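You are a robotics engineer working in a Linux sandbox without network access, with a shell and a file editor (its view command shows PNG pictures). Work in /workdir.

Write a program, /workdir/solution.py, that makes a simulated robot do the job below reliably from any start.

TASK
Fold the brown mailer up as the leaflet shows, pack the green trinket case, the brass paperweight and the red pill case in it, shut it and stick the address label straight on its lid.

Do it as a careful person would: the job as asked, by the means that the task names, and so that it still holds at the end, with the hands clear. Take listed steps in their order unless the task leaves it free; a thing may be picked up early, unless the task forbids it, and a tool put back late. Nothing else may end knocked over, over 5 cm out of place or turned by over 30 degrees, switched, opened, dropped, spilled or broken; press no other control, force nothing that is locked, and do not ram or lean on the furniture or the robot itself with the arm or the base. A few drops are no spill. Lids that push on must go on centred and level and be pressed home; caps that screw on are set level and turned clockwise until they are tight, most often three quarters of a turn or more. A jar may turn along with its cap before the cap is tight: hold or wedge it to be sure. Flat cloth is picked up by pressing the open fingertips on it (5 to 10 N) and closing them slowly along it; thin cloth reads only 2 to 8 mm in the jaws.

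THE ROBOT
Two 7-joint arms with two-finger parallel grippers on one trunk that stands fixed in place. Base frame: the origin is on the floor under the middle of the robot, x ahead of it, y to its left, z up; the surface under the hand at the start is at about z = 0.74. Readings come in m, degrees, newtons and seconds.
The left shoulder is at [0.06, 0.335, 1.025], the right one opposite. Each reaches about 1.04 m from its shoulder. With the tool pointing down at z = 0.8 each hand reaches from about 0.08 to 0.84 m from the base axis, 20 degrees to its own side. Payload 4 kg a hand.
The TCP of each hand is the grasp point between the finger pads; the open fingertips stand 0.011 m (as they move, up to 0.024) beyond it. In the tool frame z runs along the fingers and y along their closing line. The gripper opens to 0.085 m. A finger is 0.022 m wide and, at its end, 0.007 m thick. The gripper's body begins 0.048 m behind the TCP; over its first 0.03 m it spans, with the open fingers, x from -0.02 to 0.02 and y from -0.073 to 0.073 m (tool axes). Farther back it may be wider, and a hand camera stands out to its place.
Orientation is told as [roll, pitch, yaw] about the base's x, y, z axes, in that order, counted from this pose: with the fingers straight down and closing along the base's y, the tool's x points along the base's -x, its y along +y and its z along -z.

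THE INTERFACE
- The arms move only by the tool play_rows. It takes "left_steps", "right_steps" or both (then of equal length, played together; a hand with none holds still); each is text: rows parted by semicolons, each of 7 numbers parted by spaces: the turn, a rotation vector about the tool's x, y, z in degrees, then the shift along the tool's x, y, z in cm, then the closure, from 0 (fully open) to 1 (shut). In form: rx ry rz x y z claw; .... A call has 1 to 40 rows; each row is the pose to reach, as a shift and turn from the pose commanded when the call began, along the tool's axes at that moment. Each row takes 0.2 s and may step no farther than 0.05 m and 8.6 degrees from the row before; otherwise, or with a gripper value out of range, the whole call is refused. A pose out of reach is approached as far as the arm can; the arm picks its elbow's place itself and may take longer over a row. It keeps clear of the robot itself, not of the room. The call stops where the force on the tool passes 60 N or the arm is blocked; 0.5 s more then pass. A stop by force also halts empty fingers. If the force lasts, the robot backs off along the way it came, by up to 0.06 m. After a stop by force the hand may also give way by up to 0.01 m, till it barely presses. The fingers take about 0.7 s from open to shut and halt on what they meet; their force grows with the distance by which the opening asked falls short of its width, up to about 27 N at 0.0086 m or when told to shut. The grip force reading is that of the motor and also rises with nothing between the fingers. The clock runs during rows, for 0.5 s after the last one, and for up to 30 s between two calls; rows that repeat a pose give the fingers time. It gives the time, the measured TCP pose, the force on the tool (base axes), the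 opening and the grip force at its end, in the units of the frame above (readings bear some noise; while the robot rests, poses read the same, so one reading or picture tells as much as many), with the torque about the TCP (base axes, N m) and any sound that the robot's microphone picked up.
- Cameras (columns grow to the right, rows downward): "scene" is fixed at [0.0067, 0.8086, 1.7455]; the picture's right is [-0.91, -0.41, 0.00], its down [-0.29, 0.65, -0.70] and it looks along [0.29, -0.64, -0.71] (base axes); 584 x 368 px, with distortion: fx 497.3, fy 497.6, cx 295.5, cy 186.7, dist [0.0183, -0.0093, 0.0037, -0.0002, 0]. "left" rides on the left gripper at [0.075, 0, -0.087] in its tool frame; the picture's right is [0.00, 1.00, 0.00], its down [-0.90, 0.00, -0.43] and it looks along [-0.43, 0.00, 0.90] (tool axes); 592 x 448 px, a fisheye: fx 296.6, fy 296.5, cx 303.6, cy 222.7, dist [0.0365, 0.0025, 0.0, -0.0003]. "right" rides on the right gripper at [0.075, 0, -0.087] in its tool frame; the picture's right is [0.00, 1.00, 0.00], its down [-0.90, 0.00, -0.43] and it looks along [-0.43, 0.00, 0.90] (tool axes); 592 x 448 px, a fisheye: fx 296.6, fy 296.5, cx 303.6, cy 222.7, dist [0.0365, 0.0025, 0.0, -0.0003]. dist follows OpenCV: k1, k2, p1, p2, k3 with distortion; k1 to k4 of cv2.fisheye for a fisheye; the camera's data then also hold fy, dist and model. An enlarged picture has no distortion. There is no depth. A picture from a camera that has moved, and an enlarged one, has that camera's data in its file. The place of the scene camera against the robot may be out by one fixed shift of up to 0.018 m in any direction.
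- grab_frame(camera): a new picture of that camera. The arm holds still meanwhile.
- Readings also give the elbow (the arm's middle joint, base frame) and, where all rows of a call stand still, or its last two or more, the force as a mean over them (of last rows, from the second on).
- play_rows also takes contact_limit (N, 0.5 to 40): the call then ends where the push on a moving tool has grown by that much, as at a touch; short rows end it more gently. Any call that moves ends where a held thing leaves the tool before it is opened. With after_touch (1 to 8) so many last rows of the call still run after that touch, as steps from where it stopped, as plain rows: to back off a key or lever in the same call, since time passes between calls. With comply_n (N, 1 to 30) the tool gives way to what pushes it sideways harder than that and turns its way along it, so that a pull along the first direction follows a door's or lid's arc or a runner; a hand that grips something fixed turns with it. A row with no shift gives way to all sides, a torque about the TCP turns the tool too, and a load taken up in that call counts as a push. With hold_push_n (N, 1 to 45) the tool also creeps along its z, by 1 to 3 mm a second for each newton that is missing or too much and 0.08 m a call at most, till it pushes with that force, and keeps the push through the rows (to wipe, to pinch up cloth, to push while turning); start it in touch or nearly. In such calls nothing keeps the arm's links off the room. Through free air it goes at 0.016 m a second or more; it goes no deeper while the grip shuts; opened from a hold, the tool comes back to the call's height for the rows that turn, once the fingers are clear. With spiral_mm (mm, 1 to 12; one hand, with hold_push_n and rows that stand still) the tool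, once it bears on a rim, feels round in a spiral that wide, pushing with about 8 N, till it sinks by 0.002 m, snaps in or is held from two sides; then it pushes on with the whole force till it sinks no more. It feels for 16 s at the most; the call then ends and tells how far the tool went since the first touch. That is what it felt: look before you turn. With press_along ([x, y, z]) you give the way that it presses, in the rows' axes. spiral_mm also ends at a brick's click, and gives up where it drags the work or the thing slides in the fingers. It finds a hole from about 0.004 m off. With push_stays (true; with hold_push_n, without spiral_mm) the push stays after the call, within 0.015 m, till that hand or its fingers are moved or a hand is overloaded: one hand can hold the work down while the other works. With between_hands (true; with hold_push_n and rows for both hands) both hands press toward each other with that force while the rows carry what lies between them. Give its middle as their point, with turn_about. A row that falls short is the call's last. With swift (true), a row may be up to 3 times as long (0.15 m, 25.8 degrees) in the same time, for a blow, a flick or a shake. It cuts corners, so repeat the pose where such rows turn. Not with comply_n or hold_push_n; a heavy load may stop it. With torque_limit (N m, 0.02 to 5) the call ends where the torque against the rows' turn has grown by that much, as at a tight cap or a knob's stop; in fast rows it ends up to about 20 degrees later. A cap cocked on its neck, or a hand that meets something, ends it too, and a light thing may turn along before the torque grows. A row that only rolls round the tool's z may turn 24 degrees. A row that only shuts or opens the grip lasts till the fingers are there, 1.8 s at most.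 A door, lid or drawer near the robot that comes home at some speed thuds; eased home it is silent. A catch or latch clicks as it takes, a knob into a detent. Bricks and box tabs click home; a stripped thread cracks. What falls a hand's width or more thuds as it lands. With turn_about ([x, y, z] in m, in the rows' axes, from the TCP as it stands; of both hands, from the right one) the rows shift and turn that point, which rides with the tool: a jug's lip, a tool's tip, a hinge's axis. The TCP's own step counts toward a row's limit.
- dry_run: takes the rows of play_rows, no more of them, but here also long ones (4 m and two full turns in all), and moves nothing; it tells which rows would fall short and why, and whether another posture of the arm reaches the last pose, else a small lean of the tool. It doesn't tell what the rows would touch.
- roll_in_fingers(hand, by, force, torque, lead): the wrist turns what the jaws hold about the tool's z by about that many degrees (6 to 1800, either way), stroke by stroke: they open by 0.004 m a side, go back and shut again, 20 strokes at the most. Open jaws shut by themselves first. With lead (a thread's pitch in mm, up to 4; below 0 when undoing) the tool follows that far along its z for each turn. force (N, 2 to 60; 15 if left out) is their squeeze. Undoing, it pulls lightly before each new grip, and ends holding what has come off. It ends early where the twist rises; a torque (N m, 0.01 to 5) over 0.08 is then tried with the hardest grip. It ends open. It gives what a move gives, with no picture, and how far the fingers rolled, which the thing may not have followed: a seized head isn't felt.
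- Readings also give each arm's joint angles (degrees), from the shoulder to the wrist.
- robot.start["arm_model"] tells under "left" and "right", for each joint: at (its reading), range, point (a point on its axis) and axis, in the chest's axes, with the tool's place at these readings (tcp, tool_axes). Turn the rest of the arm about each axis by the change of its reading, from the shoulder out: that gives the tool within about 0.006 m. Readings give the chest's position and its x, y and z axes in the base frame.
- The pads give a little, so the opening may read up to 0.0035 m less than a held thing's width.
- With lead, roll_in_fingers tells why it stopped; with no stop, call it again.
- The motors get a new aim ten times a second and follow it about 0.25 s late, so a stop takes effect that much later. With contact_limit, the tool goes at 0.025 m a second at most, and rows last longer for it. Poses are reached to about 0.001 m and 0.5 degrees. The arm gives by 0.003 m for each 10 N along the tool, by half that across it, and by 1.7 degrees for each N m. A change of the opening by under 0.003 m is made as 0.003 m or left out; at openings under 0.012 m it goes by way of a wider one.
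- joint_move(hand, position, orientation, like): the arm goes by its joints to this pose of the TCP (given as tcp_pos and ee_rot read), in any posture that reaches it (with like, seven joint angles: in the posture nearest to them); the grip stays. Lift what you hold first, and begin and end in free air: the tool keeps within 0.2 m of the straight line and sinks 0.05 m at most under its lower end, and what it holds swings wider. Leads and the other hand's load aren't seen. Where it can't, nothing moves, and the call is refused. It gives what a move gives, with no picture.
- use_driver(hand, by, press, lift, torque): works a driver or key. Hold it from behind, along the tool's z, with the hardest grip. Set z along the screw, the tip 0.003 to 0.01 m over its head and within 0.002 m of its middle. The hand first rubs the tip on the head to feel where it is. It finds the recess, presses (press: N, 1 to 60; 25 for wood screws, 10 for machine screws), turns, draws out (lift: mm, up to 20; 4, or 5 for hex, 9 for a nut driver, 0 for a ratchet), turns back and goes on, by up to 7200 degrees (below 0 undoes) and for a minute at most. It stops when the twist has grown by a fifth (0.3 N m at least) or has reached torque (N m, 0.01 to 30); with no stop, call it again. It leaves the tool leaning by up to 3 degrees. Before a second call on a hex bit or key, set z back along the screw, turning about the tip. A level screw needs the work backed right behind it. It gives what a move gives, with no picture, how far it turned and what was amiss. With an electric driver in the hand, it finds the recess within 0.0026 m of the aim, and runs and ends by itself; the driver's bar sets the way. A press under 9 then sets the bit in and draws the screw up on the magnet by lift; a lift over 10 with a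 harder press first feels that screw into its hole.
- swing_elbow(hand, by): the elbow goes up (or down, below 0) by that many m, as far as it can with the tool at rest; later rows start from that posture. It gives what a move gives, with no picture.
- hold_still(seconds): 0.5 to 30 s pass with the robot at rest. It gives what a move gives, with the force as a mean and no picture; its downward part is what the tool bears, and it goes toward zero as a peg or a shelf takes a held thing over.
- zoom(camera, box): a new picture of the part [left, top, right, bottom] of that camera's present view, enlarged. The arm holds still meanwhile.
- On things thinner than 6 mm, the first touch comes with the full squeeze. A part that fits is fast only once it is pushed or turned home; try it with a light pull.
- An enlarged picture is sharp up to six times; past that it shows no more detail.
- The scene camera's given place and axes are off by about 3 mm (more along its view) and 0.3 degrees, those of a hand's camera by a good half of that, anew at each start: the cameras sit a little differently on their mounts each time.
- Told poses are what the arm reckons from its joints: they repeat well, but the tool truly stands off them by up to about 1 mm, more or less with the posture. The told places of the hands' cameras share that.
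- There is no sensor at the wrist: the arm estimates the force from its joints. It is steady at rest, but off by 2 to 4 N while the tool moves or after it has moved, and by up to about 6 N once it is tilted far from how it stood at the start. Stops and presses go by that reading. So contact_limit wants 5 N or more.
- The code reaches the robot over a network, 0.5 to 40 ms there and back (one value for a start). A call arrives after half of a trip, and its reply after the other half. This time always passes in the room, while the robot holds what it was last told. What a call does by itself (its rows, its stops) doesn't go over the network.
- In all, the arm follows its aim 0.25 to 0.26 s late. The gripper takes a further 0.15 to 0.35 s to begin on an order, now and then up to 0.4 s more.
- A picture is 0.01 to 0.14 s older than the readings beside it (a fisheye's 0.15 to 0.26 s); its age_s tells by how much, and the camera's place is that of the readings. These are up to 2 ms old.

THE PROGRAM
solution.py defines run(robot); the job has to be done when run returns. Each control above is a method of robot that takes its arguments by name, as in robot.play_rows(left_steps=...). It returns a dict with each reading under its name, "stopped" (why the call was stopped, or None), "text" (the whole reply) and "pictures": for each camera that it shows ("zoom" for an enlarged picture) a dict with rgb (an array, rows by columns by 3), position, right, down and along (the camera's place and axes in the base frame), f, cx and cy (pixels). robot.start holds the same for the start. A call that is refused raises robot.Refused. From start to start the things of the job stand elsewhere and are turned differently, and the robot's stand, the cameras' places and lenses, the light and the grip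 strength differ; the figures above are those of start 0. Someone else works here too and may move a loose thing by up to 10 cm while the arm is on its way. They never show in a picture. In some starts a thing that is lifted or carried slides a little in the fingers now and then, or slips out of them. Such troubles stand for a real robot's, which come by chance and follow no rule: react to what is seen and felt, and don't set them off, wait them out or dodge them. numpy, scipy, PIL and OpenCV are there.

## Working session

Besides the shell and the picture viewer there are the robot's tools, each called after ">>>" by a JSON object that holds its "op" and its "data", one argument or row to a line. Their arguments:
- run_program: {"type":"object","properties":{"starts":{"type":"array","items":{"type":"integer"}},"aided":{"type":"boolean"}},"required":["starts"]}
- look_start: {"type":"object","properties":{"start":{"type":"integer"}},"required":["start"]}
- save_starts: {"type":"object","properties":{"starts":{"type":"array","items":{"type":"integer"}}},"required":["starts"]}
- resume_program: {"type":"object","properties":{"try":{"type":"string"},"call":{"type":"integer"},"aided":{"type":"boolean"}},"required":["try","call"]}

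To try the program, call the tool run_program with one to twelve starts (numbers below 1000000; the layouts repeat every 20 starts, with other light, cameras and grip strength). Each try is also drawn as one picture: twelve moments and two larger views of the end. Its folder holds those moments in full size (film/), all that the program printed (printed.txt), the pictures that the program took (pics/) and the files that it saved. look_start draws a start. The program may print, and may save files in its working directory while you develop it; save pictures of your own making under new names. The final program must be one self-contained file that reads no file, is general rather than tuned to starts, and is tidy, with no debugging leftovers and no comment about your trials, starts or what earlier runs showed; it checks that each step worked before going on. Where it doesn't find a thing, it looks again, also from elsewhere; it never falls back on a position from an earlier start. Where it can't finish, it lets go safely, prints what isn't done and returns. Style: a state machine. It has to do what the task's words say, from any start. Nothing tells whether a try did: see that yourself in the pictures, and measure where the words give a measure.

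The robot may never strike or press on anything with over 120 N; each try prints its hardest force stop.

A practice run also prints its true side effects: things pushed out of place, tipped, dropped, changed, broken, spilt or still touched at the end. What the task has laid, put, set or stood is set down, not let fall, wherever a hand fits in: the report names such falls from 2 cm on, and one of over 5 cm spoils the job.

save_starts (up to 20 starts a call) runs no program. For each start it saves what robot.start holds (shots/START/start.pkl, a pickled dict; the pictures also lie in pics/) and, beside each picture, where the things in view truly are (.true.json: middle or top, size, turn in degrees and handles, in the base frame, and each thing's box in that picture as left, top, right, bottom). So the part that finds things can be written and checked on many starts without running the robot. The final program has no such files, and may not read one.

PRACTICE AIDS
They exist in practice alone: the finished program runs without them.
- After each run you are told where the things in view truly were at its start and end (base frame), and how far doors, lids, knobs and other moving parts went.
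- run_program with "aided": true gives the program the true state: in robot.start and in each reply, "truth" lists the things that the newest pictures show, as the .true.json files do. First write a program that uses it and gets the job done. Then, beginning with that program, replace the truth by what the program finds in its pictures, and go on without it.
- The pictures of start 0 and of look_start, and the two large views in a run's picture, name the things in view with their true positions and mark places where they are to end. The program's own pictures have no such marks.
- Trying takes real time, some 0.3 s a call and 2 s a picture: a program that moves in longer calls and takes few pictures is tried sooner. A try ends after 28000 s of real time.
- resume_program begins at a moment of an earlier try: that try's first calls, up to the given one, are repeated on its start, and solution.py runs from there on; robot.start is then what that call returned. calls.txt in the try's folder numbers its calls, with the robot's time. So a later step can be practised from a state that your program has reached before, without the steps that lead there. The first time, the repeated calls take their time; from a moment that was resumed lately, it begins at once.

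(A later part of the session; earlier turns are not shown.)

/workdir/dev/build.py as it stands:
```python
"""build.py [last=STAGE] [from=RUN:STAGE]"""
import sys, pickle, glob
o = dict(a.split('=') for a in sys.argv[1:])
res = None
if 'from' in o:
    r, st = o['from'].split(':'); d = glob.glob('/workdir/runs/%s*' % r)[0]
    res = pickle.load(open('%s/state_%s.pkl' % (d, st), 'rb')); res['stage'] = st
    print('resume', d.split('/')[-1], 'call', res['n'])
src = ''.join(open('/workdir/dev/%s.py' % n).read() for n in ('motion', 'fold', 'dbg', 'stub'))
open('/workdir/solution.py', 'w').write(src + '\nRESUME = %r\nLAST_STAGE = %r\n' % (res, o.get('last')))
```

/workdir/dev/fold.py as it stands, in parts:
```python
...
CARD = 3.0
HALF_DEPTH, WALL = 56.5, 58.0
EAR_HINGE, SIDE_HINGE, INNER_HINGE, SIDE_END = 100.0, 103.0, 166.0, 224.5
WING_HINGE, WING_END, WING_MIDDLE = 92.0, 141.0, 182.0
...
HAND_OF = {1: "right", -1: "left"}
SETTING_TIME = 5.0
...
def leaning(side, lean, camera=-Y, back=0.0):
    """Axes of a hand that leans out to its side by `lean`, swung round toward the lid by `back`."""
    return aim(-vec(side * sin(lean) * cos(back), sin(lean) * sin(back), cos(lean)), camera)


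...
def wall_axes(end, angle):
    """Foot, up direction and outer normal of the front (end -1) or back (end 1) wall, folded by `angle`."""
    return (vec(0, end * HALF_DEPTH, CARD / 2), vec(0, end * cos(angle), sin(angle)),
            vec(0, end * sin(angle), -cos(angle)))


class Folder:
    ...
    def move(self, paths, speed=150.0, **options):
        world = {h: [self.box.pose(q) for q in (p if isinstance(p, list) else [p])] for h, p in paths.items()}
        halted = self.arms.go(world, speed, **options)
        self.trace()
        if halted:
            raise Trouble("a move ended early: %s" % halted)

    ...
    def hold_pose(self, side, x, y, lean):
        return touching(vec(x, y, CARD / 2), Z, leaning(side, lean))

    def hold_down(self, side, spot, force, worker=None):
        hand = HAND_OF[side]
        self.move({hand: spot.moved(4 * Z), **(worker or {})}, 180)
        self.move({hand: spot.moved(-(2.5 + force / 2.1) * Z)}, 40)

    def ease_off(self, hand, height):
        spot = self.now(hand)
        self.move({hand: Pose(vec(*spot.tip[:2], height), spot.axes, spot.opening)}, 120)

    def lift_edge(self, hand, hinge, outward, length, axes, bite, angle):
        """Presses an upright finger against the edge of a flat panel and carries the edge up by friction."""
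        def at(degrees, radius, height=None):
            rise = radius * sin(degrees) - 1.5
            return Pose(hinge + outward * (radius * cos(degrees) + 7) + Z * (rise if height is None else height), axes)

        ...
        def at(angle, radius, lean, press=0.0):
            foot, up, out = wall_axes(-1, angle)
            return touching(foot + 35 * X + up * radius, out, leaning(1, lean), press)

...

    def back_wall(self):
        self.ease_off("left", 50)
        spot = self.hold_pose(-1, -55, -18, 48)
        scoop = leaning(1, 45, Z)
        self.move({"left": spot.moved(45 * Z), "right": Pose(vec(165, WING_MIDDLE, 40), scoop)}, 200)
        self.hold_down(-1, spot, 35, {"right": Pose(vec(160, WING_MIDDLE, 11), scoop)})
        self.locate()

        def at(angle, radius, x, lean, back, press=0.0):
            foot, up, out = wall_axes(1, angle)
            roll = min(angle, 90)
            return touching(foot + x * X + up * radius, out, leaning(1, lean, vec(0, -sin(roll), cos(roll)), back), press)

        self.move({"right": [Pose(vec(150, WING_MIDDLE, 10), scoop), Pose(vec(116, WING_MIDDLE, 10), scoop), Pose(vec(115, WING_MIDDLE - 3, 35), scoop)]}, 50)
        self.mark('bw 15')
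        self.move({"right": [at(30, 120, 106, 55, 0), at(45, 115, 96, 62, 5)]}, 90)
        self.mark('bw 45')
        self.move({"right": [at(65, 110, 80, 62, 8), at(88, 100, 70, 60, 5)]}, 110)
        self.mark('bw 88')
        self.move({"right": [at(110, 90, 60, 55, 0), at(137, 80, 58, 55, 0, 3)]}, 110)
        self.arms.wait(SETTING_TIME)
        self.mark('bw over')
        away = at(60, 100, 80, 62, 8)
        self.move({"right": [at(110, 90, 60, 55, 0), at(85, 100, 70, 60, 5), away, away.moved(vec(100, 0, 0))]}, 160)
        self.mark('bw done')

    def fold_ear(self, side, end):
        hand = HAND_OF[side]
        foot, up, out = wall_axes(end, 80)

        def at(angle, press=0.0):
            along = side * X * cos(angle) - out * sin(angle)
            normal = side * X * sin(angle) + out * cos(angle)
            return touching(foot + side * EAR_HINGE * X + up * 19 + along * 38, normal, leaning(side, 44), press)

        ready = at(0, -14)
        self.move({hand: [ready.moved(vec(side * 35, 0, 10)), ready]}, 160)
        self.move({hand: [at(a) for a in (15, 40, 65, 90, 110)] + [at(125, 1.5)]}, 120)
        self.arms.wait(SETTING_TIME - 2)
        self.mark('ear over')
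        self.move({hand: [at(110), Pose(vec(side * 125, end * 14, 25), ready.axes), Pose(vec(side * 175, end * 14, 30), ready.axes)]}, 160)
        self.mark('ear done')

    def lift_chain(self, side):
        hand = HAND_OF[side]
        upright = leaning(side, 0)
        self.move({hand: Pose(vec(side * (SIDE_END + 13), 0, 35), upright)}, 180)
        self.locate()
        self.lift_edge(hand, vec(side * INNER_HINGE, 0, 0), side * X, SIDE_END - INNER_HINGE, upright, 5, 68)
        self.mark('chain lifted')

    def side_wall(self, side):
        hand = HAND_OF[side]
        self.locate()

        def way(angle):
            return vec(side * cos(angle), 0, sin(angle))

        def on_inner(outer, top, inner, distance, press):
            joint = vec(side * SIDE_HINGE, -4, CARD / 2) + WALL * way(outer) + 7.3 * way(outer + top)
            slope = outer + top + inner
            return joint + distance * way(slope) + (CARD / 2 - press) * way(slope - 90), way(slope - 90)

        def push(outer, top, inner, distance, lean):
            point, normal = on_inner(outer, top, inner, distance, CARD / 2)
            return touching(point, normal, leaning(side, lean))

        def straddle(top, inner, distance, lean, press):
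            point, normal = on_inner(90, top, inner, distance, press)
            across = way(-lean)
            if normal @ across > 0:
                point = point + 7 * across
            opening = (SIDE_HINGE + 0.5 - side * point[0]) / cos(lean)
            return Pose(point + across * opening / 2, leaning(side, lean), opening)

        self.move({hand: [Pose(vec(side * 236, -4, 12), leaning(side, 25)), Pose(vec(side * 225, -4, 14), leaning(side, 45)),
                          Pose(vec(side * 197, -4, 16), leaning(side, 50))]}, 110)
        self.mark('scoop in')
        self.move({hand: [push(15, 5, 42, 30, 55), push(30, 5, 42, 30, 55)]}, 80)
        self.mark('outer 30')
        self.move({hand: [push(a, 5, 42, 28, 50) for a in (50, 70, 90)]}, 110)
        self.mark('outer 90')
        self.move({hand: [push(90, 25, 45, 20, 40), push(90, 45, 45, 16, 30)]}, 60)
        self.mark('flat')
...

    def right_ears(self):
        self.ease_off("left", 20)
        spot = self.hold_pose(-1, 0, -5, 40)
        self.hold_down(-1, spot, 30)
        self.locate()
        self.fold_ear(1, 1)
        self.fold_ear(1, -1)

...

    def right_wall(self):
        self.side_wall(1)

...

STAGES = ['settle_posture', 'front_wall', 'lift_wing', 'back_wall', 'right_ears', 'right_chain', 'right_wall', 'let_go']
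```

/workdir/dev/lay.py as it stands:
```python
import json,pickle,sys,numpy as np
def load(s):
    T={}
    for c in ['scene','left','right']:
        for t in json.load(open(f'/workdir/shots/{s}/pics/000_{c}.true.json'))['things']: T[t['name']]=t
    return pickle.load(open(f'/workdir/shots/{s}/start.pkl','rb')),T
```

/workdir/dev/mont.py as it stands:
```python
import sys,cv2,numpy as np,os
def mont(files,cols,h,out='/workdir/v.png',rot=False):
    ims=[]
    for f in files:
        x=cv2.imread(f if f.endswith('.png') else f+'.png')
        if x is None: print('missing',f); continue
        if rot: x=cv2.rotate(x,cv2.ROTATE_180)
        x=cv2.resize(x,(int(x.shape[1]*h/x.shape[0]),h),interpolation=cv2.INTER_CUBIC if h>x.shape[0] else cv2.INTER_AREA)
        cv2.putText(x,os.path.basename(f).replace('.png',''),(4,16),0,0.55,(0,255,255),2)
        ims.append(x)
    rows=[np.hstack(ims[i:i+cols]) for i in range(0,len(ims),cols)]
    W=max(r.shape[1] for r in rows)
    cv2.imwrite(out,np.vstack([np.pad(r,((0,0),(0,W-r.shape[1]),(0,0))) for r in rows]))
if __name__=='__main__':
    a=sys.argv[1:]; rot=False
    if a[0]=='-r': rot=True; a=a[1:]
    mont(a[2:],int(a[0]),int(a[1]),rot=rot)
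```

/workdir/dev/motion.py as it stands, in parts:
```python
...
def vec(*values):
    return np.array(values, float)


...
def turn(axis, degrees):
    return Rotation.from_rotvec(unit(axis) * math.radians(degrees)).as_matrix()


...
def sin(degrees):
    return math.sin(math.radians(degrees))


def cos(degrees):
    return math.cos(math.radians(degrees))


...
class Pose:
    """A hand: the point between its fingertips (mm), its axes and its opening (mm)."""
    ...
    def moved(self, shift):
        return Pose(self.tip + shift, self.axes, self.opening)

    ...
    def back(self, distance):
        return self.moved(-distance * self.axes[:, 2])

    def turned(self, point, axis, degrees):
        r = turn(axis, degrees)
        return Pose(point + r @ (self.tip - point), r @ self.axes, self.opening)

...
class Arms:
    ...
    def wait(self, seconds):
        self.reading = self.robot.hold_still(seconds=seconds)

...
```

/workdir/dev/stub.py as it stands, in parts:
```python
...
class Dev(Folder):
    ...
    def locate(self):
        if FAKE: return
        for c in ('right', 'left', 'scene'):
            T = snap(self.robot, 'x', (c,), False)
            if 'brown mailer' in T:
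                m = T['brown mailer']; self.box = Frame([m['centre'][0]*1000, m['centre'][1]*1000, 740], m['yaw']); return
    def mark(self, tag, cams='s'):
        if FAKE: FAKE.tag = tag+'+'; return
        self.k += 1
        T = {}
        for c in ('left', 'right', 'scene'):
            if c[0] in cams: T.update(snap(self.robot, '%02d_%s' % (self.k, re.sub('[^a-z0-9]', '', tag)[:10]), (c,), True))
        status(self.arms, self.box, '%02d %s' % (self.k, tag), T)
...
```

>>> {"op": "run_program", "data": {
  "starts": [17],
  "aided": true
}}

```text
start 17: the program ran to its end; ended at 115 s after 90 calls; force stops 1, the hardest at 64 N; side effects: order box is still touched; order box right inner is still touched; picture: runs/015_start17/film.png
truly, at the start (base frame, m): brown mailer middle [0.465, -0.03, 0.741], turned -80.0 degrees; green trinket case middle [0.428, -0.292, 0.748], turned 169.0 degrees; brown mailer inside top [0.469, -0.029, 0.743], turned -80.0 degrees; brass paperweight middle [0.452, -0.435, 0.748], turned 36.0 degrees; red pill case middle [0.613, -0.27, 0.749], turned -16.0 degrees; address label middle [0.355, 0.284, 0.815], turned -108.0 degrees; brown mailer left outer wall middle [0.442, 0.1, 0.741], turned to -0.0 degrees (shut 90.0, open 0.0); brown mailer left wall top middle [0.436, 0.132, 0.741], turned to 0.0 degrees (shut 90.0, open 0.0); brown mailer right inner wall middle [0.5, -0.224, 0.741], turned to 0.0 degrees (shut 90.0, open 0.0); brown mailer left back ear middle [0.526, 0.108, 0.741], turned to 0.0 degrees (shut 90.0, open 0.0); brown mailer left inner wall middle [0.43, 0.163, 0.741], turned to 0.0 degrees (shut 90.0, open 0.0); brown mailer left front ear middle [0.36, 0.078, 0.741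], turned to -0.0 degrees (shut 90.0, open 0.0); label dispenser middle [0.426, 0.261, 0.782], turned -108.0 degrees; brown mailer right wall top middle [0.494, -0.192, 0.741], turned to 0.0 degrees (shut 90.0, open 0.0); brown mailer back wall middle [0.55, -0.015, 0.741], turned to -0.0 degrees (shut 90.0, open 0.0); brown mailer front wall middle [0.381, -0.045, 0.741], turned to 0.0 degrees (shut 90.0, open 0.0)
truly, at the end (base frame, m): brown mailer middle [0.474, -0.032, 0.741], turned -79.0 degrees; green trinket case middle [0.428, -0.292, 0.748], turned 169.0 degrees; brown mailer inside top [0.478, -0.031, 0.743], turned -79.0 degrees; brass paperweight middle [0.452, -0.435, 0.748], turned 36.0 degrees; red pill case middle [0.613, -0.27, 0.749], turned -16.0 degrees; address label middle [0.355, 0.284, 0.815], turned -108.0 degrees; brown mailer right inner wall middle [0.491, -0.118, 0.801], turned to 96.4 degrees (shut 90.0, open 0.0); brown mailer right wall top middle [0.497, -0.146, 0.802], turned to 13.9 degrees (shut 90.0, open 0.0); brown mailer front wall middle [0.412, -0.045, 0.769], turned to 75.5 degrees (shut 90.0, open 0.0); brown mailer right front ear middle [0.454, -0.134, 0.774], turned to 98.7 degrees (shut 90.0, open 0.0); brown mailer right outer wall middle [0.496, -0.139, 0.77], turned to 77.5 degrees (shut 90.0, open 0.0); brown mailer back wall middle [0.558, -0.015, 0.742], turned to 0.3 degrees (shut 90.0, open 0.0); brown mailer left outer wall middle [0.448, 0.098, 0.742], turned to 0.2 degrees (shut 90.0, open 0.0); brown mailer left front ear middle [0.386, 0.078, 0.768], turned to -1.2 degrees (shut 90.0, open 0.0); brown mailer right back ear middle [0.581, -0.138, 0.742], turned to 0.6 degrees (shut 90.0, open 0.0);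 brown mailer left back ear middle [0.532, 0.107, 0.742], turned to 0.3 degrees (shut 90.0, open 0.0)
truly, parts that move: brown mailer left outer wall turns from 90 (shut) to 0 (open) degrees: -0 at the start, -0 to 0.9 on the way, 0.2 at the end; brown mailer left wall top turns from 90 (shut) to 0 (open) degrees: 0 at the start, -0.1 to 0 on the way, -0.1 at the end; brown mailer right inner wall turns from 90 (shut) to 0 (open) degrees: 0 at the start, 0 to 98.2 on the way, 96.4 at the end; brown mailer left back ear turns from 90 (shut) to 0 (open) degrees: 0 at the start, 0 to 0.3 on the way, 0.3 at the end; brown mailer left inner wall turns from 90 (shut) to 0 (open) degrees: 0 at the start, -0.1 to 0 on the way, -0.1 at the end; brown mailer left front ear turns from 90 (shut) to 0 (open) degrees: -0 at the start, -2.4 to 0.4 on the way, -1.2 at the end; brown mailer right wall top turns from 90 (shut) to 0 (open) degrees: 0 at the start, -0.1 to 19.9 on the way, 13.9 at the end; brown mailer back wall turns from 90 (shut) to 0 (open) degrees: -0 at the start, -0 to 9.6 on the way, 0.3 at the end
```

```bash
cd /workdir && cat runs/015*/log.txt | cut -c1-230
```

```text
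#12 01 lifted 7.6 t=26 L[9,30,5] e[2,5,20] F[-6,-2,39] R[27,-91,44] e[2,-8,2] F[4,-13,8] FW=51 |472,-31,741 y-79 t0
#17 02 fw over t=38 R[35,-31,40] e[0,-3,0] F[2,-5,-1] FW=136 lfe=-2 rfe=-2 |472,-31,741 y-79 t0
#19 03 fw done t=41 R[150,-110,110] e[0,0,0] F[-1,-1,-2] FW=78 |472,-31,741 y-79 t0
#28 04 lifted 4.5 t=50 L[20,184,3] e[1,1,11] F[-5,-5,17] R[123,181,42] e[5,-1,2] F[5,-2,4] rW=60 |471,-32,742 y-79 t0
#31 05 wing lifted t=52 R[156,181,40] e[0,-1,0] F[0,1,-1] rW=26 |471,-32,742 y-79 t0
#38 06 bw 15 t=60 L[-55,-18,6] e[0,0,17] F[-9,-4,41] R[116,179,35] e[1,0,0] F[3,0,-3] FW=78 BW=10 LID=4 rW=50 |471,-32,741 y-79 t0
#40 07 bw 45 t=63 R[96,146,74] e[0,0,0] F[0,0,-2] FW=78 rW=40 |471,-32,741 y-79 t0
#42 08 bw 88 t=65 R[70,73,102] e[0,0,1] F[1,2,-1] FW=78 rW=40 |471,-32,741 y-79 t0
#45 09 bw over t=72 R[59,5,64] e[1,0,0] F[1,2,-2] FW=78 |471,-32,741 y-79 t0
#47 10 bw done t=74 R[181,117,82] e[1,0,0] F[0,0,-1] FW=78 rW=40 |471,-32,741 y-79 t0
#55 11 ear over t=84 L[1,-5,5] e[1,1,14] F[-5,-4,30] R[87,24,26] e[1,0,0] F[1,0,-2] FW=78 |472,-32,741 y-79 t0
#57 12 ear done t=86 R[176,14,30] e[1,0,0] F[-1,1,-1] FW=78 |472,-32,741 y-79 t0
#61 13 ear over t=93 R[87,-23,26] e[1,0,0] F[1,2,-2] FW=78 rfe=121 |472,-32,741 y-79 t0
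#63 14 ear done t=94 R[176,-14,30] e[1,0,0] F[-2,1,-1] FW=76 rfe=68 |472,-32,741 y-79 t0
#69 15 lifted 3.4 t=100 R[197,1,52] e[4,1,2] F[5,-1,4] FW=76 rfe=68 rT=17 rI=48 |472,-32,741 y-79 t0
#71 16 chain lifted t=101 R[240,0,50] e[0,0,0] F[0,0,-1] FW=76 rfe=68 rT=4 rI=20 |472,-32,741 y-79 t0
#74 17 scoop in t=103 R[211,-1,23] e[14,3,7] F[22,0,9] FW=76 rfe=68 rI=33 |472,-28,741 y-79 t0
#76 18 outer 30 t=104 R[174,-4,62] e[1,0,-1] F[4,0,-4] FW=76 rfe=68 rO=14 rT=19 rI=48 |472,-28,741 y-79 t0
#78 19 outer 90 t=106 R[84,-4,88] e[1,0,1] F[3,2,2] FW=71 rfe=82 rO=70 rT=20 rI=56 |472,-29,741 y-79 t0
#80 20 flat t=108 R[83,-4,70] e[1,0,1] F[1,0,2] FW=71 rfe=80 rO=66 rT=20 rI=85 |472,-29,741 y-79 t0
#82 21 opened t=110 R[91,-4,61] e[-1,0,5] F[-2,0,8] w26.8 FW=71 rfe=76 rO=59 rT=18 rI=93 |472,-29,741 y-79 t0
#84 22 rolled 135 t=111 R[82,-3,61] e[-11,1,18] F[-11,-5,34] w24.7 FW=70 rfe=98 rO=70 rT=12 rI=98 |473,-29,741 y-79 t0
#86 23 rolled 160 t=113 R[71,-3,57] e[-24,1,28] F[-23,-7,47] w22.4 FW=75 rfe=124 rO=81 rT=10 rI=98 |473,-29,741 y-79 t0
   #87 play_rows ['stopped in row 3 (right hand): the force on the tool passed its limit at 64 N (the readings are from after the stop); the commanded pose is now the measured one']
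TROUBLE a move ended early: stopped in row 3 (right hand): the force on the tool passed its limit at 64 N (the readings are from after the stop); the commanded pose is now the measured one
#90 24 trouble t=114 R[69,-2,58] e[0,0,0] F[-3,2,7] w8.3 FW=76 rfe=99 rO=78 rT=14 rI=96 |474,-32,741 y-79 t0
```

```bash
cd /workdir && python3 - <<'E'
s=open('/workdir/dev/fold.py').read()
a=s.index("        self.move({\"right\": [Pose(vec(150, WING_MIDDLE, 10), scoop)")
b=s.index("        self.move({\"right\": [at(110, 90, 60, 55, 0), at(137")
s=s[:a]+'''        under = Pose(vec(116, WING_MIDDLE, 10), scoop)
        corner = under.tip + 11 * scoop[:, 0] - 7 * Y
        foot = wall_axes(1, 0)[0]
        carry = [under.moved(foot + turn(X, a) @ (corner - foot) - corner) for a in range(0, 81, 10)]
        self.move({"right": [under.moved(34 * X)] + carry}, 80)
        self.mark('bw carried')
        clear = carry[-1].moved(60 * X)
        self.move({"right": [clear, at(22, 115, 170, 52, 0), at(22, 115, 76, 55, 0)]}, 160)
        self.mark('bw under')
        self.move({"right": [at(45, 110, 72, 62, 5), at(65, 105, 70, 62, 8), at(88, 95, 68, 60, 5)]}, 110)
        self.mark('bw 88')
'''+s[b:]
a=s.index("    def lift_chain(self, side):")
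b=s.index("    def right_ears(self):")
s=s[:a]+'''    def lift_chain(self, side):
        hand = HAND_OF[side]
        upright = leaning(side, 0)
        self.move({hand: Pose(vec(side * (SIDE_END + 13), 0, 35), upright)}, 180)
        self.locate()
        self.lift_edge(hand, vec(side * INNER_HINGE, 0, 0), side * X, SIDE_END - INNER_HINGE, upright, 5, 78)
        self.mark('chain lifted')

        def low(x, z, lean):
            return Pose(vec(side * x, 0, z), leaning(side, lean))

        self.move({hand: [low(236, 5, 25), low(205, 6.5, 34), low(185, 7, 45), low(170, 7, 50)]}, 80)
        self.mark('low in')
        self.move({hand: [low(160, 7.5, 50), low(148, 10, 50)]}, 40)
        self.mark('low over')
        above = Pose(vec(side * 163, 0, 85), upright, 55)
        self.move({hand: [low(185, 25, 35), low(200, 80, 10), above]}, 160)
        self.mark('hook')

    def raise_side(self, side):
        hand = HAND_OF[side]
        self.locate()

        def way(angle):
            return vec(side * cos(angle), 0, sin(angle))

        def holding(outer, opening=0.0):
            slope = 93 + 0.45 * outer
            joint = vec(side * SIDE_HINGE, 0, CARD / 2) + WALL * way(outer) + 7.3 * way(outer + 50)
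            return Pose(joint + 30 * way(slope), leaning(side, 90 - slope), opening)

        self.move({hand: [holding(0, 55), holding(0), holding(0)]}, 100)
        self.mark('gripped')
        self.move({hand: [holding(a) for a in (15, 30, 45, 58)]}, 80)
        self.mark('raised')
        free = holding(58, 25)
        self.move({hand: [free, free, free.moved(vec(side * 15, 0, 45)), Pose(vec(side * 200, 0, 115), leaning(side, 10), 47)]}, 140)
        self.mark('released')

    def side_wall(self, side):
        hand = HAND_OF[side]
        self.locate()

        def straddle(x, z, lean, opening):
            """The outer fingertip stands at x, z."""
            return Pose(vec(side * (x - cos(lean) * opening / 2), -2, z + sin(lean) * opening / 2), leaning(side, lean), opening)

        self.move({hand: [straddle(215, 24, 40, 47)]}, 160)
        self.move({hand: [straddle(175, 26, 40, 47), straddle(145, 36, 40, 47)]}, 90)
        self.mark('sweep 145')
        self.move({hand: [straddle(125, 38, 40, 47), straddle(104, 38, 40, 47)]}, 70)
        self.mark('sweep 104', 'lrs')
        self.move({hand: [straddle(104, 38, 22, 39), straddle(104, 36, 5, 32)]}, 50)
        self.mark('rolled 135')
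        self.move({hand: [straddle(104, 27, 0, 22)] * 2}, 40)
        self.mark('rolled 160')
        shut = Pose(vec(side * 99.4, -2, 23), leaning(side, 0))
        self.move({hand: [shut] * 3}, 40)
        self.mark('pinched', 'lrs')
        self.move({hand: [shut.moved(-8 * Z)] * 2}, 20)
        self.mark('pressed')

'''+s[b:]
s=s.replace("[at(125, 1.5)]","[at(135, 1.5)]")
s=s.replace("    def right_wall(self):","    def right_raise(self):\n        self.raise_side(1)\n\n    def right_wall(self):").replace("'right_chain', ","'right_chain', 'right_raise', ")
open('/workdir/dev/fold.py','w').write(s)
E
python3 dev/build.py from=015:lift_wing && python3 dev/fake.py 17 15
```

```text
resume 015_start17 call 31
17 t=107 
15 t=104 
```

>>> {"op": "resume_program", "data": {
  "try": "015_start17",
  "call": 31,
  "aided": true
}}

```text
start 17: the program ran to its end; ended at 132 s after 75 calls; force stops 0; side effects: order box is still touched; order box right inner is still touched; picture: runs/016_start17/film.png
truly, at the start (base frame, m): brown mailer middle [0.465, -0.03, 0.741], turned -80.0 degrees; green trinket case middle [0.428, -0.292, 0.748], turned 169.0 degrees; brown mailer inside top [0.469, -0.029, 0.743], turned -80.0 degrees; brass paperweight middle [0.452, -0.435, 0.748], turned 36.0 degrees; red pill case middle [0.613, -0.27, 0.749], turned -16.0 degrees; address label middle [0.355, 0.284, 0.815], turned -108.0 degrees; brown mailer left outer wall middle [0.442, 0.1, 0.741], turned to -0.0 degrees (shut 90.0, open 0.0); brown mailer left wall top middle [0.436, 0.132, 0.741], turned to 0.0 degrees (shut 90.0, open 0.0); brown mailer right inner wall middle [0.5, -0.224, 0.741], turned to 0.0 degrees (shut 90.0, open 0.0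); brown mailer left back ear middle [0.526, 0.108, 0.741], turned to 0.0 degrees (shut 90.0, open 0.0); brown mailer left inner wall middle [0.43, 0.163, 0.741], turned to 0.0 degrees (shut 90.0, open 0.0); brown mailer left front ear middle [0.36, 0.078, 0.741], turned to -0.0 degrees (shut 90.0, open 0.0); label dispenser middle [0.426, 0.261, 0.782], turned -108.0 degrees; brown mailer right wall top middle [0.494, -0.192, 0.741], turned to 0.0 degrees (shut 90.0, open 0.0); brown mailer back wall middle [0.55, -0.015, 0.741], turned to -0.0 degrees (shut 90.0, open 0.0); brown mailer front wall middle [0.381, -0.045, 0.741], turned to 0.0 degrees (shut 90.0, open 0.0)
truly, at the end (base frame, m): brown mailer middle [0.474, -0.031, 0.741], turned -78.0 degrees; green trinket case middle [0.428, -0.292, 0.748], turned 169.0 degrees; brown mailer inside top [0.478, -0.03, 0.743], turned -78.0 degrees; brass paperweight middle [0.452, -0.435, 0.748], turned 36.0 degrees; red pill case middle [0.613, -0.27, 0.749], turned -16.0 degrees; address label middle [0.355, 0.284, 0.815], turned -108.0 degrees; brown mailer right inner wall middle [0.498, -0.138, 0.831], turned to -49.7 degrees (shut 90.0, open 0.0); brown mailer front wall middle [0.406, -0.046, 0.767], turned to 62.8 degrees (shut 90.0, open 0.0); brown mailer right wall top middle [0.498, -0.141, 0.801], turned to 62.2 degrees (shut 90.0, open 0.0); brown mailer back wall middle [0.558, -0.013, 0.742], turned to 1.3 degrees (shut 90.0, open 0.0); brown mailer right outer wall middle [0.497, -0.138, 0.77], turned to 78.1 degrees (shut 90.0, open 0.0); brown mailer right front ear middle [0.45, -0.142, 0.777], turned to 83.3 degrees (shut 90.0, open 0.0); brown mailer left outer wall middle [0.446, 0.098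, 0.742], turned to 0.1 degrees (shut 90.0, open 0.0); brown mailer left front ear middle [0.379, 0.076, 0.766], turned to -1.1 degrees (shut 90.0, open 0.0); brown mailer left back ear middle [0.529, 0.109, 0.742], turned to 0.3 degrees (shut 90.0, open 0.0); brown mailer left wall top middle [0.439, 0.13, 0.742], turned to -0.0 degrees (shut 90.0, open 0.0)
truly, parts that move: brown mailer left outer wall turns from 90 (shut) to 0 (open) degrees: -0 at the start, -0 to 0.9 on the way, 0.1 at the end; brown mailer left wall top turns from 90 (shut) to 0 (open) degrees: 0 at the start, 0 to 0 on the way, -0 at the end; brown mailer right inner wall turns from 90 (shut) to 0 (open) degrees: 0 at the start, -50.1 to 57.9 on the way, -49.7 at the end; brown mailer left back ear turns from 90 (shut) to 0 (open) degrees: 0 at the start, 0 to 0.3 on the way, 0.3 at the end; brown mailer left inner wall turns from 90 (shut) to 0 (open) degrees: 0 at the start, -0.1 to 0 on the way, -0 at the end; brown mailer left front ear turns from 90 (shut) to 0 (open) degrees: -0 at the start, -2.4 to 0.4 on the way, -1.1 at the end; brown mailer right wall top turns from 90 (shut) to 0 (open) degrees: 0 at the start, -9.4 to 62.2 on the way, 62.2 at the end; brown mailer back wall turns from 90 (shut) to 0 (open) degrees: -0 at the start, -0 to 1.3 on the way, 1.3 at the end
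```

```bash
cd /workdir && cat runs/016*/log.txt | cut -c1-230; head -3 runs/016*/calls.txt; tail -1 runs/016*/calls.txt
```

```text
#38 06 bw carried t=63 L[-54,-18,6] e[1,0,17] F[-9,-4,41] R[116,67,113] e[0,-1,0] F[0,0,-2] FW=78 |471,-32,741 y-79 t0
#40 07 bw under t=66 R[75,167,34] e[-1,0,-1] F[0,0,-2] FW=78 rW=32 |473,-30,741 y-78 t0
#42 08 bw 88 t=68 R[68,72,96] e[0,0,0] F[2,2,0] FW=78 rW=32 |473,-30,741 y-78 t0
#45 09 bw over t=75 R[58,5,64] e[0,0,0] F[0,2,-1] FW=78 |473,-31,741 y-78 t0
#47 10 bw done t=78 R[180,117,82] e[0,0,0] F[0,0,-2] FW=78 rW=32 |473,-31,741 y-78 t0
#55 11 ear over t=88 L[1,-6,5] e[1,1,14] F[-6,-6,30] R[80,26,26] e[0,0,0] F[0,0,-1] FW=78 |473,-31,741 y-78 t0
#57 12 ear done t=89 R[175,14,31] e[0,0,1] F[1,0,-1] FW=78 |473,-31,741 y-78 t0
#61 13 ear over t=96 R[81,-25,26] e[0,1,-1] F[3,2,-1] FW=76 rfe=133 |473,-31,741 y-78 t0
#63 14 ear done t=97 R[175,-14,30] e[0,0,0] F[0,0,-4] FW=75 rfe=75 |473,-31,741 y-78 t0
#69 15 lifted 1.0 t=103 R[186,0,54] e[1,0,1] F[3,1,0] FW=75 rfe=75 rT=21 rI=58 |473,-31,741 y-78 t0
#71 16 chain lifted t=104 R[239,0,53] e[-1,0,0] F[-1,0,0] FW=75 rfe=75 rT=6 rI=26 |473,-31,741 y-78 t0
#73 17 low in t=106 R[172,1,6] e[2,1,-1] F[5,2,-1] FW=75 rfe=75 rO=9 rT=15 rI=43 |473,-31,741 y-78 t0
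#75 18 low over t=108 R[149,0,10] e[1,0,0] F[5,-1,-1] FW=75 rfe=75 rO=32 rT=11 rI=35 |474,-31,741 y-78 t0
#77 19 hook t=110 R[162,1,85] e[-1,1,0] F[0,1,1] w55.1 FW=75 rfe=75 rO=10 rT=7 rI=26 |474,-31,741 y-78 t0
#80 20 gripped t=112 R[164,1,37] e[0,1,0] F[1,1,-1] FW=75 rfe=75 rO=9 rT=7 rI=24 |474,-31,741 y-78 t0
#82 21 raised t=114 R[117,0,84] e[0,0,0] F[2,0,1] FW=75 rfe=75 rO=9 rT=7 rI=24 |474,-31,741 y-78 t0
#84 22 released t=118 R[200,0,115] e[0,0,0] F[-3,2,-2] w46.8 FW=74 rfe=75 rO=9 rT=7 rI=24 |474,-31,741 y-78 t0
#88 23 sweep 145 t=120 R[127,-2,50] e[0,0,-1] F[3,1,-2] w47.3 FW=74 rfe=75 rO=41 rT=8 rI=26 |474,-31,741 y-78 t0
#92 24 sweep 104 t=122 R[87,-1,57] e[1,1,4] F[6,0,7] w47.6 FW=73 rfe=89 rO=88 rT=-9 |474,-31,741 y-78 t0
#94 25 rolled 135 t=125 R[88,0,45] e[0,2,7] F[3,1,14] w34.8 FW=73 rfe=91 rO=91 rI=24 |474,-31,741 y-78 t0
#96 26 rolled 160 t=126 R[92,0,44] e[-1,2,17] F[4,-6,30] w29.1 FW=73 rfe=94 rO=92 rT=-7 rI=30 |474,-31,741 y-78 t0
#100 27 pinched t=127 R[96,0,44] e[-4,2,21] F[1,-7,39] w28.9 FW=73 rfe=89 rO=88 rT=-3 rI=29 |474,-31,741 y-78 t0
#102 28 pressed t=128 R[96,0,44] e[-4,2,29] F[3,-11,57] w29.6 FW=73 rfe=89 rO=88 rI=30 |474,-31,741 y-78 t0
#106 29 let go t=132 R[99,-1,106] e[0,1,1] F[-1,0,0] w24.7 FW=63 rfe=83 rO=78 rT=62 rI=-50 |474,-31,741 y-78 t0
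1 0.1 s grab_frame
2 0.1 s grab_frame
3 0.2 s grab_frame
106 131.9 s grab_frame
```

```bash
cd /workdir && python3 - <<'E'
s=open('/workdir/dev/fold.py').read()
a=s.index("    def back_wall(self):")
b=s.index("    def fold_ear(self")
s=s[:a]+'''    def back_wall(self):
        self.ease_off("left", 50)
        spot = self.hold_pose(-1, -55, -18, 48)
        foot = wall_axes(1, 0)[0]

        def holding(angle, bend, opening=0.0):
            grip = vec(WING_HINGE + 29 * cos(bend), WING_MIDDLE + 1, CARD / 2 + 29 * sin(bend))
            return Pose(grip, leaning(1, 90 - bend, Y), opening).turned(foot, X, angle)

        ready = holding(0, 40, 30)
        self.move({"left": spot.moved(45 * Z), "right": ready.back(60)}, 200)
        self.hold_down(-1, spot, 35)
        self.locate()
        self.move({"right": [ready, holding(0, 40), holding(0, 40)]}, 100)
        self.mark('bw grip', 'rs')
        self.move({"right": [holding(a, 40 - 0.45 * a) for a in (20, 40, 60)]}, 110)
        self.mark('bw 60')
        self.move({"right": [holding(a, 40 - 0.45 * a) for a in (80, 100, 120, 137)]}, 110)
        self.arms.wait(SETTING_TIME)
        self.mark('bw over')
        free = holding(80, -15, 20)
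        self.move({"right": [holding(120, -20), holding(100, -18), holding(80, -15), free, free, free.back(45)]}, 140)
        self.mark('bw done')

'''+s[b:]
a=s.index("        def low(x, z, lean):")
b=s.index("    def right_ears(self):")
s=s[:a]+'''    def side_wall(self, side):
        hand = HAND_OF[side]
        self.locate()

        def straddle(x, z, lean, opening=0.0):
            """The outer fingertip stands at x, z."""
            return Pose(vec(side * (x - cos(lean) * opening / 2), -2, z + sin(lean) * opening / 2), leaning(side, lean), opening)

        self.move({hand: [straddle(236, 5, 25), straddle(205, 7, 36), straddle(190, 11, 50)]}, 90)
        self.mark('scoop in')
        self.move({hand: [straddle(180, 36, 50), straddle(162, 60, 48)]}, 80)
        self.mark('carried')
        self.move({hand: [straddle(180, 47, 42, 35), straddle(178, 42, 40, 47), straddle(150, 42, 40, 47)]}, 60)
        self.mark('sweep 150')
        self.move({hand: [straddle(125, 40, 40, 47), straddle(104, 38, 40, 47)]}, 70)
        self.mark('sweep 104', 'lrs')
        self.move({hand: [straddle(104, 38, 22, 39), straddle(104, 36, 5, 32)]}, 50)
        self.mark('rolled 135')
        self.move({hand: [straddle(104, 27, 0, 22)] * 2}, 40)
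        self.mark('rolled 160')
        shut = Pose(vec(side * 99.4, -2, 25), leaning(side, 0))
        self.move({hand: [shut] * 3}, 40)
        self.mark('pinched', 'lrs')
        self.move({hand: [shut.moved(-10 * Z)] * 2}, 20)
        self.mark('pressed')
        self.move({hand: [shut.moved(-18 * Z)] * 2}, 20)
        self.mark('pressed more')

'''+s[b:]
s=s.replace("    def right_raise(self):\n        self.raise_side(1)\n\n","").replace("'right_raise', ","")
s=s.replace('''        self.hold_down(-1, spot, 30)
        self.locate()
        self.fold_ear(1, 1)''','''        self.hold_down(-1, spot, 30, {"right": Pose(vec(230, 40, 80), leaning(1, 44))})
        self.locate()
        self.fold_ear(1, 1)''')
open('/workdir/dev/fold.py','w').write(s)
E
python3 dev/build.py from=015:lift_wing && python3 dev/fake.py 17 15 && POSE=435,0,-90 python3 dev/fake.py 1 3 &&  python3 dev/fake.py -a 17
```

```text
resume 015_start17 call 31
17 t=99 wing lifted+[ERR r40 j:r4=0] bw grip+[j:r6=1] bw 60+[j:r7=1] bw done+[j:r7=2]
15 t=96 lifted -0.0+[ERR r188 j:r3=0] wing lifted+[ERR r31 j:r5=0] bw grip+[ERR r127 j:r5=0] bw 60+[ERR r233 j:r3=0] bw over+[ERR r162 j:r3=0] bw done+[ERR r157 j:r3=0] ear over+[ERR r177 j:r3=0] ear done+[ERR r233 j:r3=0] chain lifted+[ERR r184 j:r3=0] scoop in+[ERR r173 j:r3=0] carried+[ERR r175 j:r3=0] sweep 150+[ERR r162 j:r4=0] sweep 104+[ERR r149 j:r3=0] rolled 135+[ERR r132 j:r3=0] rolled 160+[ERR r133 j:r3=0] pinched+[ERR r131 j:r3=0] pressed+[ERR r128 j:r3=0] pressed more+[ERR r153 j:r3=0]
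1 t=96 wing lifted+[ERR r29 j:r5=0] bw grip+[ERR r132 j:r4=0] bw 60+[ERR r143 j:r2=0] bw over+[ERR r131 j:r2=0] bw done+[ERR r165 j:r2=0] ear over+[ERR r191 j:r2=0] ear done+[ERR r257 j:r2=0]
3 t=96 wing lifted+[ERR r29 j:r5=0] bw grip+[ERR r132 j:r4=0] bw 60+[ERR r143 j:r2=0] bw over+[ERR r131 j:r2=0] bw done+[ERR r165 j:r2=0] ear over+[ERR r192 j:r2=0] ear done+[ERR r257 j:r2=0]
17 t=99 [j:l7=14 hh=8 aa=80 tab:l=11] lifted -0.0+[j:r7=24 hh=26 aa=95 tab:l=11] fw over+[j:r4=26 hh=50 aa=115 tab:l=11] fw done+[j:l7=16 hh=41 aa=101 tab:l=11] wing lifted+[ERR r40 j:r4=0 hh=69 aa=125 tab:l=8] bw grip+[j:r6=1 hh=219 aa=282 tab:l=8] bw 60+[j:r7=1 hh=188 aa=335 tab:l=8] bw over+[j:r6=5 hh=189 aa=337 tab:l=8] bw done+[j:r7=2 hh=77 aa=190 tab:l=8] ear over+[j:r7=16 hh=91 aa=204 tab:l=11] ear done+[j:r7=17 hh=76 aa=189 tab:l=11] chain lifted+[j:r7=10 hh=181 aa=269 tab:l=11] scoop in+[j:r7=12 hh=161 aa=279 tab:l=11] carried+[j:r7=21 hh=113 aa=235 tab:l=11] sweep 150+[j:r7=30 hh=67 aa=189 tab:l=11] sweep 104+[j:r7=39 hh=43 aa=116 tab:l=11] rolled 135+[j:r4=45 hh=36 aa=105 tab:l=11] rolled 160+[j:r4=45 hh=44 aa=111 tab:l=11] pinched+[j:r4=45 hh=42 aa=107 tab:l=11] pressed+[j:r4=44 hh=42 aa=105 tab:l=11] pressed more+[j:r4=44 hh=39 aa=105 tab:l=11]
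```

```bash
cd /workdir && python3 - <<'E'
s=open('/workdir/dev/fold.py').read()
s=s.replace('''"right": ready.back(60)}, 200)
        self.hold_down(-1, spot, 35)
''','''"right": Pose(ready.back(70).tip, leaning(1, 35, Z))}, 200)
        self.hold_down(-1, spot, 35, {"right": ready.back(60)})
''')
open('/workdir/dev/fold.py','w').write(s)
E
python3 dev/build.py from=015:lift_wing && python3 dev/fake.py 17 15 && POSE=435,0,-90 python3 dev/fake.py 1 3 ;  POSE=465,-100,-90 python3 dev/fake.py 1 3; POSE=465,80,-90 python3 dev/fake.py 1 3
```

```text
resume 015_start17 call 31
17 t=99 
15 t=96 
1 t=96 
3 t=96 
1 t=96 
3 t=96 
1 t=96 
3 t=96 
```

>>> {"op": "resume_program", "data": {
  "try": "015_start17",
  "call": 31,
  "aided": true
}}

```text
start 17: the program ran to its end; ended at 135 s after 68 calls; force stops 0; side effects: order box is still touched; order box right inner is still touched; picture: runs/017_start17/film.png
truly, at the start (base frame, m): brown mailer middle [0.465, -0.03, 0.741], turned -80.0 degrees; green trinket case middle [0.428, -0.292, 0.748], turned 169.0 degrees; brown mailer inside top [0.469, -0.029, 0.743], turned -80.0 degrees; brass paperweight middle [0.452, -0.435, 0.748], turned 36.0 degrees; red pill case middle [0.613, -0.27, 0.749], turned -16.0 degrees; address label middle [0.355, 0.284, 0.815], turned -108.0 degrees; brown mailer left outer wall middle [0.442, 0.1, 0.741], turned to -0.0 degrees (shut 90.0, open 0.0); brown mailer left wall top middle [0.436, 0.132, 0.741], turned to 0.0 degrees (shut 90.0, open 0.0); brown mailer right inner wall middle [0.5, -0.224, 0.741], turned to 0.0 degrees (shut 90.0, open 0.0); brown mailer left back ear middle [0.526, 0.108, 0.741], turned to 0.0 degrees (shut 90.0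, open 0.0); brown mailer left inner wall middle [0.43, 0.163, 0.741], turned to 0.0 degrees (shut 90.0, open 0.0); brown mailer left front ear middle [0.36, 0.078, 0.741], turned to -0.0 degrees (shut 90.0, open 0.0); label dispenser middle [0.426, 0.261, 0.782], turned -108.0 degrees; brown mailer right wall top middle [0.494, -0.192, 0.741], turned to 0.0 degrees (shut 90.0, open 0.0); brown mailer back wall middle [0.55, -0.015, 0.741], turned to -0.0 degrees (shut 90.0, open 0.0); brown mailer front wall middle [0.381, -0.045, 0.741], turned to 0.0 degrees (shut 90.0, open 0.0)
truly, at the end (base frame, m): brown mailer middle [0.47, -0.039, 0.741], turned -81.0 degrees; green trinket case middle [0.425, -0.294, 0.748], turned 171.0 degrees; brown mailer inside top [0.474, -0.039, 0.743], turned -81.0 degrees; brass paperweight middle [0.452, -0.435, 0.748], turned 36.0 degrees; red pill case middle [0.613, -0.27, 0.749], turned -16.0 degrees; address label middle [0.355, 0.284, 0.815], turned -108.0 degrees; brown mailer right inner wall middle [0.49, -0.158, 0.819], turned to 63.0 degrees (shut 90.0, open 0.0); brown mailer front wall middle [0.405, -0.05, 0.769], turned to 70.3 degrees (shut 90.0, open 0.0); brown mailer right wall top middle [0.492, -0.174, 0.794], turned to 6.7 degrees (shut 90.0, open 0.0); brown mailer back wall middle [0.542, -0.027, 0.765], turned to 54.9 degrees (shut 90.0, open 0.0); brown mailer right front ear middle [0.445, -0.151, 0.776], turned to 75.5 degrees (shut 90.0, open 0.0); brown mailer right outer wall middle [0.49, -0.157, 0.766], turned to 57.3 degrees (shut 90.0, open 0.0); brown mailer right back ear middle [0.54, -0.137, 0.778], turned to 72.2 degrees (shut 90.0, open 0.0); brown mailer left outer wall middle [0.448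, 0.091, 0.742], turned to 0.7 degrees (shut 90.0, open 0.0); brown mailer right lid wing middle [0.601, -0.132, 0.839], turned to 1.8 degrees (shut 90.0, open 0.0); brown mailer left front ear middle [0.384, 0.073, 0.767], turned to -1.2 degrees (shut 90.0, open 0.0)
truly, parts that move: brown mailer left outer wall turns from 90 (shut) to 0 (open) degrees: -0 at the start, -0 to 0.7 on the way, 0.7 at the end; brown mailer left wall top turns from 90 (shut) to 0 (open) degrees: 0 at the start, 0 to 0 on the way, -0 at the end; brown mailer right inner wall turns from 90 (shut) to 0 (open) degrees: 0 at the start, 0 to 104.7 on the way, 63 at the end; brown mailer left back ear turns from 90 (shut) to 0 (open) degrees: 0 at the start, 0 to 0.3 on the way, 0.3 at the end; brown mailer left inner wall turns from 90 (shut) to 0 (open) degrees: 0 at the start, -0.1 to 0 on the way, -0.1 at the end; brown mailer left front ear turns from 90 (shut) to 0 (open) degrees: -0 at the start, -1.2 to -0 on the way, -1.2 at the end; brown mailer right wall top turns from 90 (shut) to 0 (open) degrees: 0 at the start, -0.1 to 17.9 on the way, 6.7 at the end; brown mailer back wall turns from 90 (shut) to 0 (open) degrees: -0 at the start, -0 to 108.6 on the way, 54.9 at the end
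```

```bash
cd /workdir && cat runs/017*/log.txt | cut -c1-230
```

```text
#39 06 bw grip t=63 L[-55,-18,6] e[0,0,17] F[-9,-5,40] R[115,183,21] e[1,0,1] F[4,2,-3] w3.1 FW=78 rW=40 |471,-32,741 y-79 t0
#41 07 bw 60 t=65 R[122,114,114] e[1,0,0] F[4,5,-3] w3.1 FW=78 BW=57 LID=4 rW=14 |471,-32,741 y-79 t0
#44 08 bw over t=74 R[124,-25,101] e[5,4,5] F[7,9,8] w14.3 FW=78 BW=108 lW=-20 rW=13 |468,-35,741 y-81 t0
#46 09 bw done t=78 R[164,97,123] e[0,0,0] F[3,1,-2] w20.0 FW=78 BW=55 rW=2 |469,-34,741 y-81 t0
#54 10 ear over t=91 L[-1,-3,5] e[0,1,14] F[-8,-4,30] R[80,26,26] e[-1,0,0] F[2,0,-1] FW=78 BW=56 rbe=128 rW=2 |470,-34,741 y-81 t0
#56 11 ear done t=92 R[175,14,30] e[0,0,0] F[1,2,-1] FW=78 BW=55 rbe=72 |470,-34,741 y-81 t0
#60 12 ear over t=99 R[80,-26,26] e[0,0,0] F[1,0,0] FW=76 BW=55 rfe=134 rbe=72 |470,-34,741 y-81 t0
#62 13 ear done t=101 R[175,-14,30] e[0,0,0] F[0,0,-2] FW=75 BW=55 rfe=76 rbe=72 |470,-34,741 y-81 t0
#68 14 lifted 0.2 t=106 R[185,0,54] e[0,0,1] F[4,2,2] FW=75 BW=55 rfe=76 rbe=72 rT=18 rI=61 |470,-34,741 y-81 t0
#70 15 chain lifted t=107 R[239,0,53] e[0,0,0] F[-1,0,-2] FW=75 BW=55 rfe=76 rbe=72 rT=5 rI=27 |470,-34,741 y-81 t0
#73 16 scoop in t=109 R[190,-1,11] e[0,1,0] F[1,1,-3] FW=75 BW=55 rfe=76 rbe=72 rO=5 rT=8 rI=32 |470,-34,741 y-81 t0
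#75 17 carried t=111 R[162,-2,60] e[0,0,0] F[1,1,-3] FW=75 BW=55 rfe=76 rbe=72 rO=34 rT=11 rI=40 |470,-34,741 y-81 t0
#77 18 sweep 150 t=112 R[131,-2,58] e[-1,0,1] F[3,1,3] w47.3 FW=73 BW=55 rfe=80 rbe=73 rO=65 rT=18 rI=60 rW=2 |470,-34,741 y-81 t0
#81 19 sweep 104 t=114 R[86,-2,55] e[0,0,2] F[5,2,2] w47.3 FW=73 BW=53 rfe=113 rbe=101 rO=96 rT=16 rI=58 rW=2 |470,-34,741 y-81 t0
#83 20 rolled 135 t=116 R[80,-1,57] e[-8,1,20] F[-3,-7,36] w42.1 FW=70 BW=54 rfe=107 rbe=99 rO=96 rT=3 rI=86 rW=2 |470,-34,741 y-81 t0
#85 21 rolled 160 t=118 R[92,0,31] e[-1,2,4] F[-1,2,8] w46.8 FW=70 BW=54 rfe=88 rbe=90 rO=87 rT=9 rI=86 rW=2 |470,-34,741 y-81 t0
#89 22 pinched t=119 R[96,0,31] e[-4,2,6] F[-5,2,9] w46.3 FW=70 BW=55 rfe=87 rbe=86 rO=84 rT=9 rI=90 rW=2 |470,-34,741 y-81 t0
   #90 play_rows ['stopped in row 4 (right hand): the held thing left the tool; the commanded pose is now the measured one']
   #91 play_rows ['stopped in row 1 (right hand): the held thing left the tool; the commanded pose is now the measured one']
#93 23 pressed t=124 R[99,-1,18] e[0,1,3] F[-4,3,9] w54.1 FW=70 BW=57 rfe=88 rbe=87 rO=86 rT=12 rI=96 rW=2 |470,-38,741 y-80 t0
#95 24 pressed more t=126 R[101,0,11] e[1,2,4] F[-2,-1,14] w63.2 FW=70 BW=58 rfe=89 rbe=89 rO=89 rT=10 rI=105 |470,-38,741 y-80 t0
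#99 25 let go t=134 R[102,-2,94] e[3,0,-3] F[0,0,0] w25.5 FW=70 BW=55 rfe=76 rbe=72 rO=57 rT=7 rI=63 rW=2 |470,-39,741 y-81 t0
```

```bash
cd /workdir && python3 dev/mont.py 3 330 runs/017*/08_*_s.png runs/017*/19_*_{l,r}.png runs/017*/19*_s.png runs/017*/22_*_{l,r}.png
```

```text
(no output)
```

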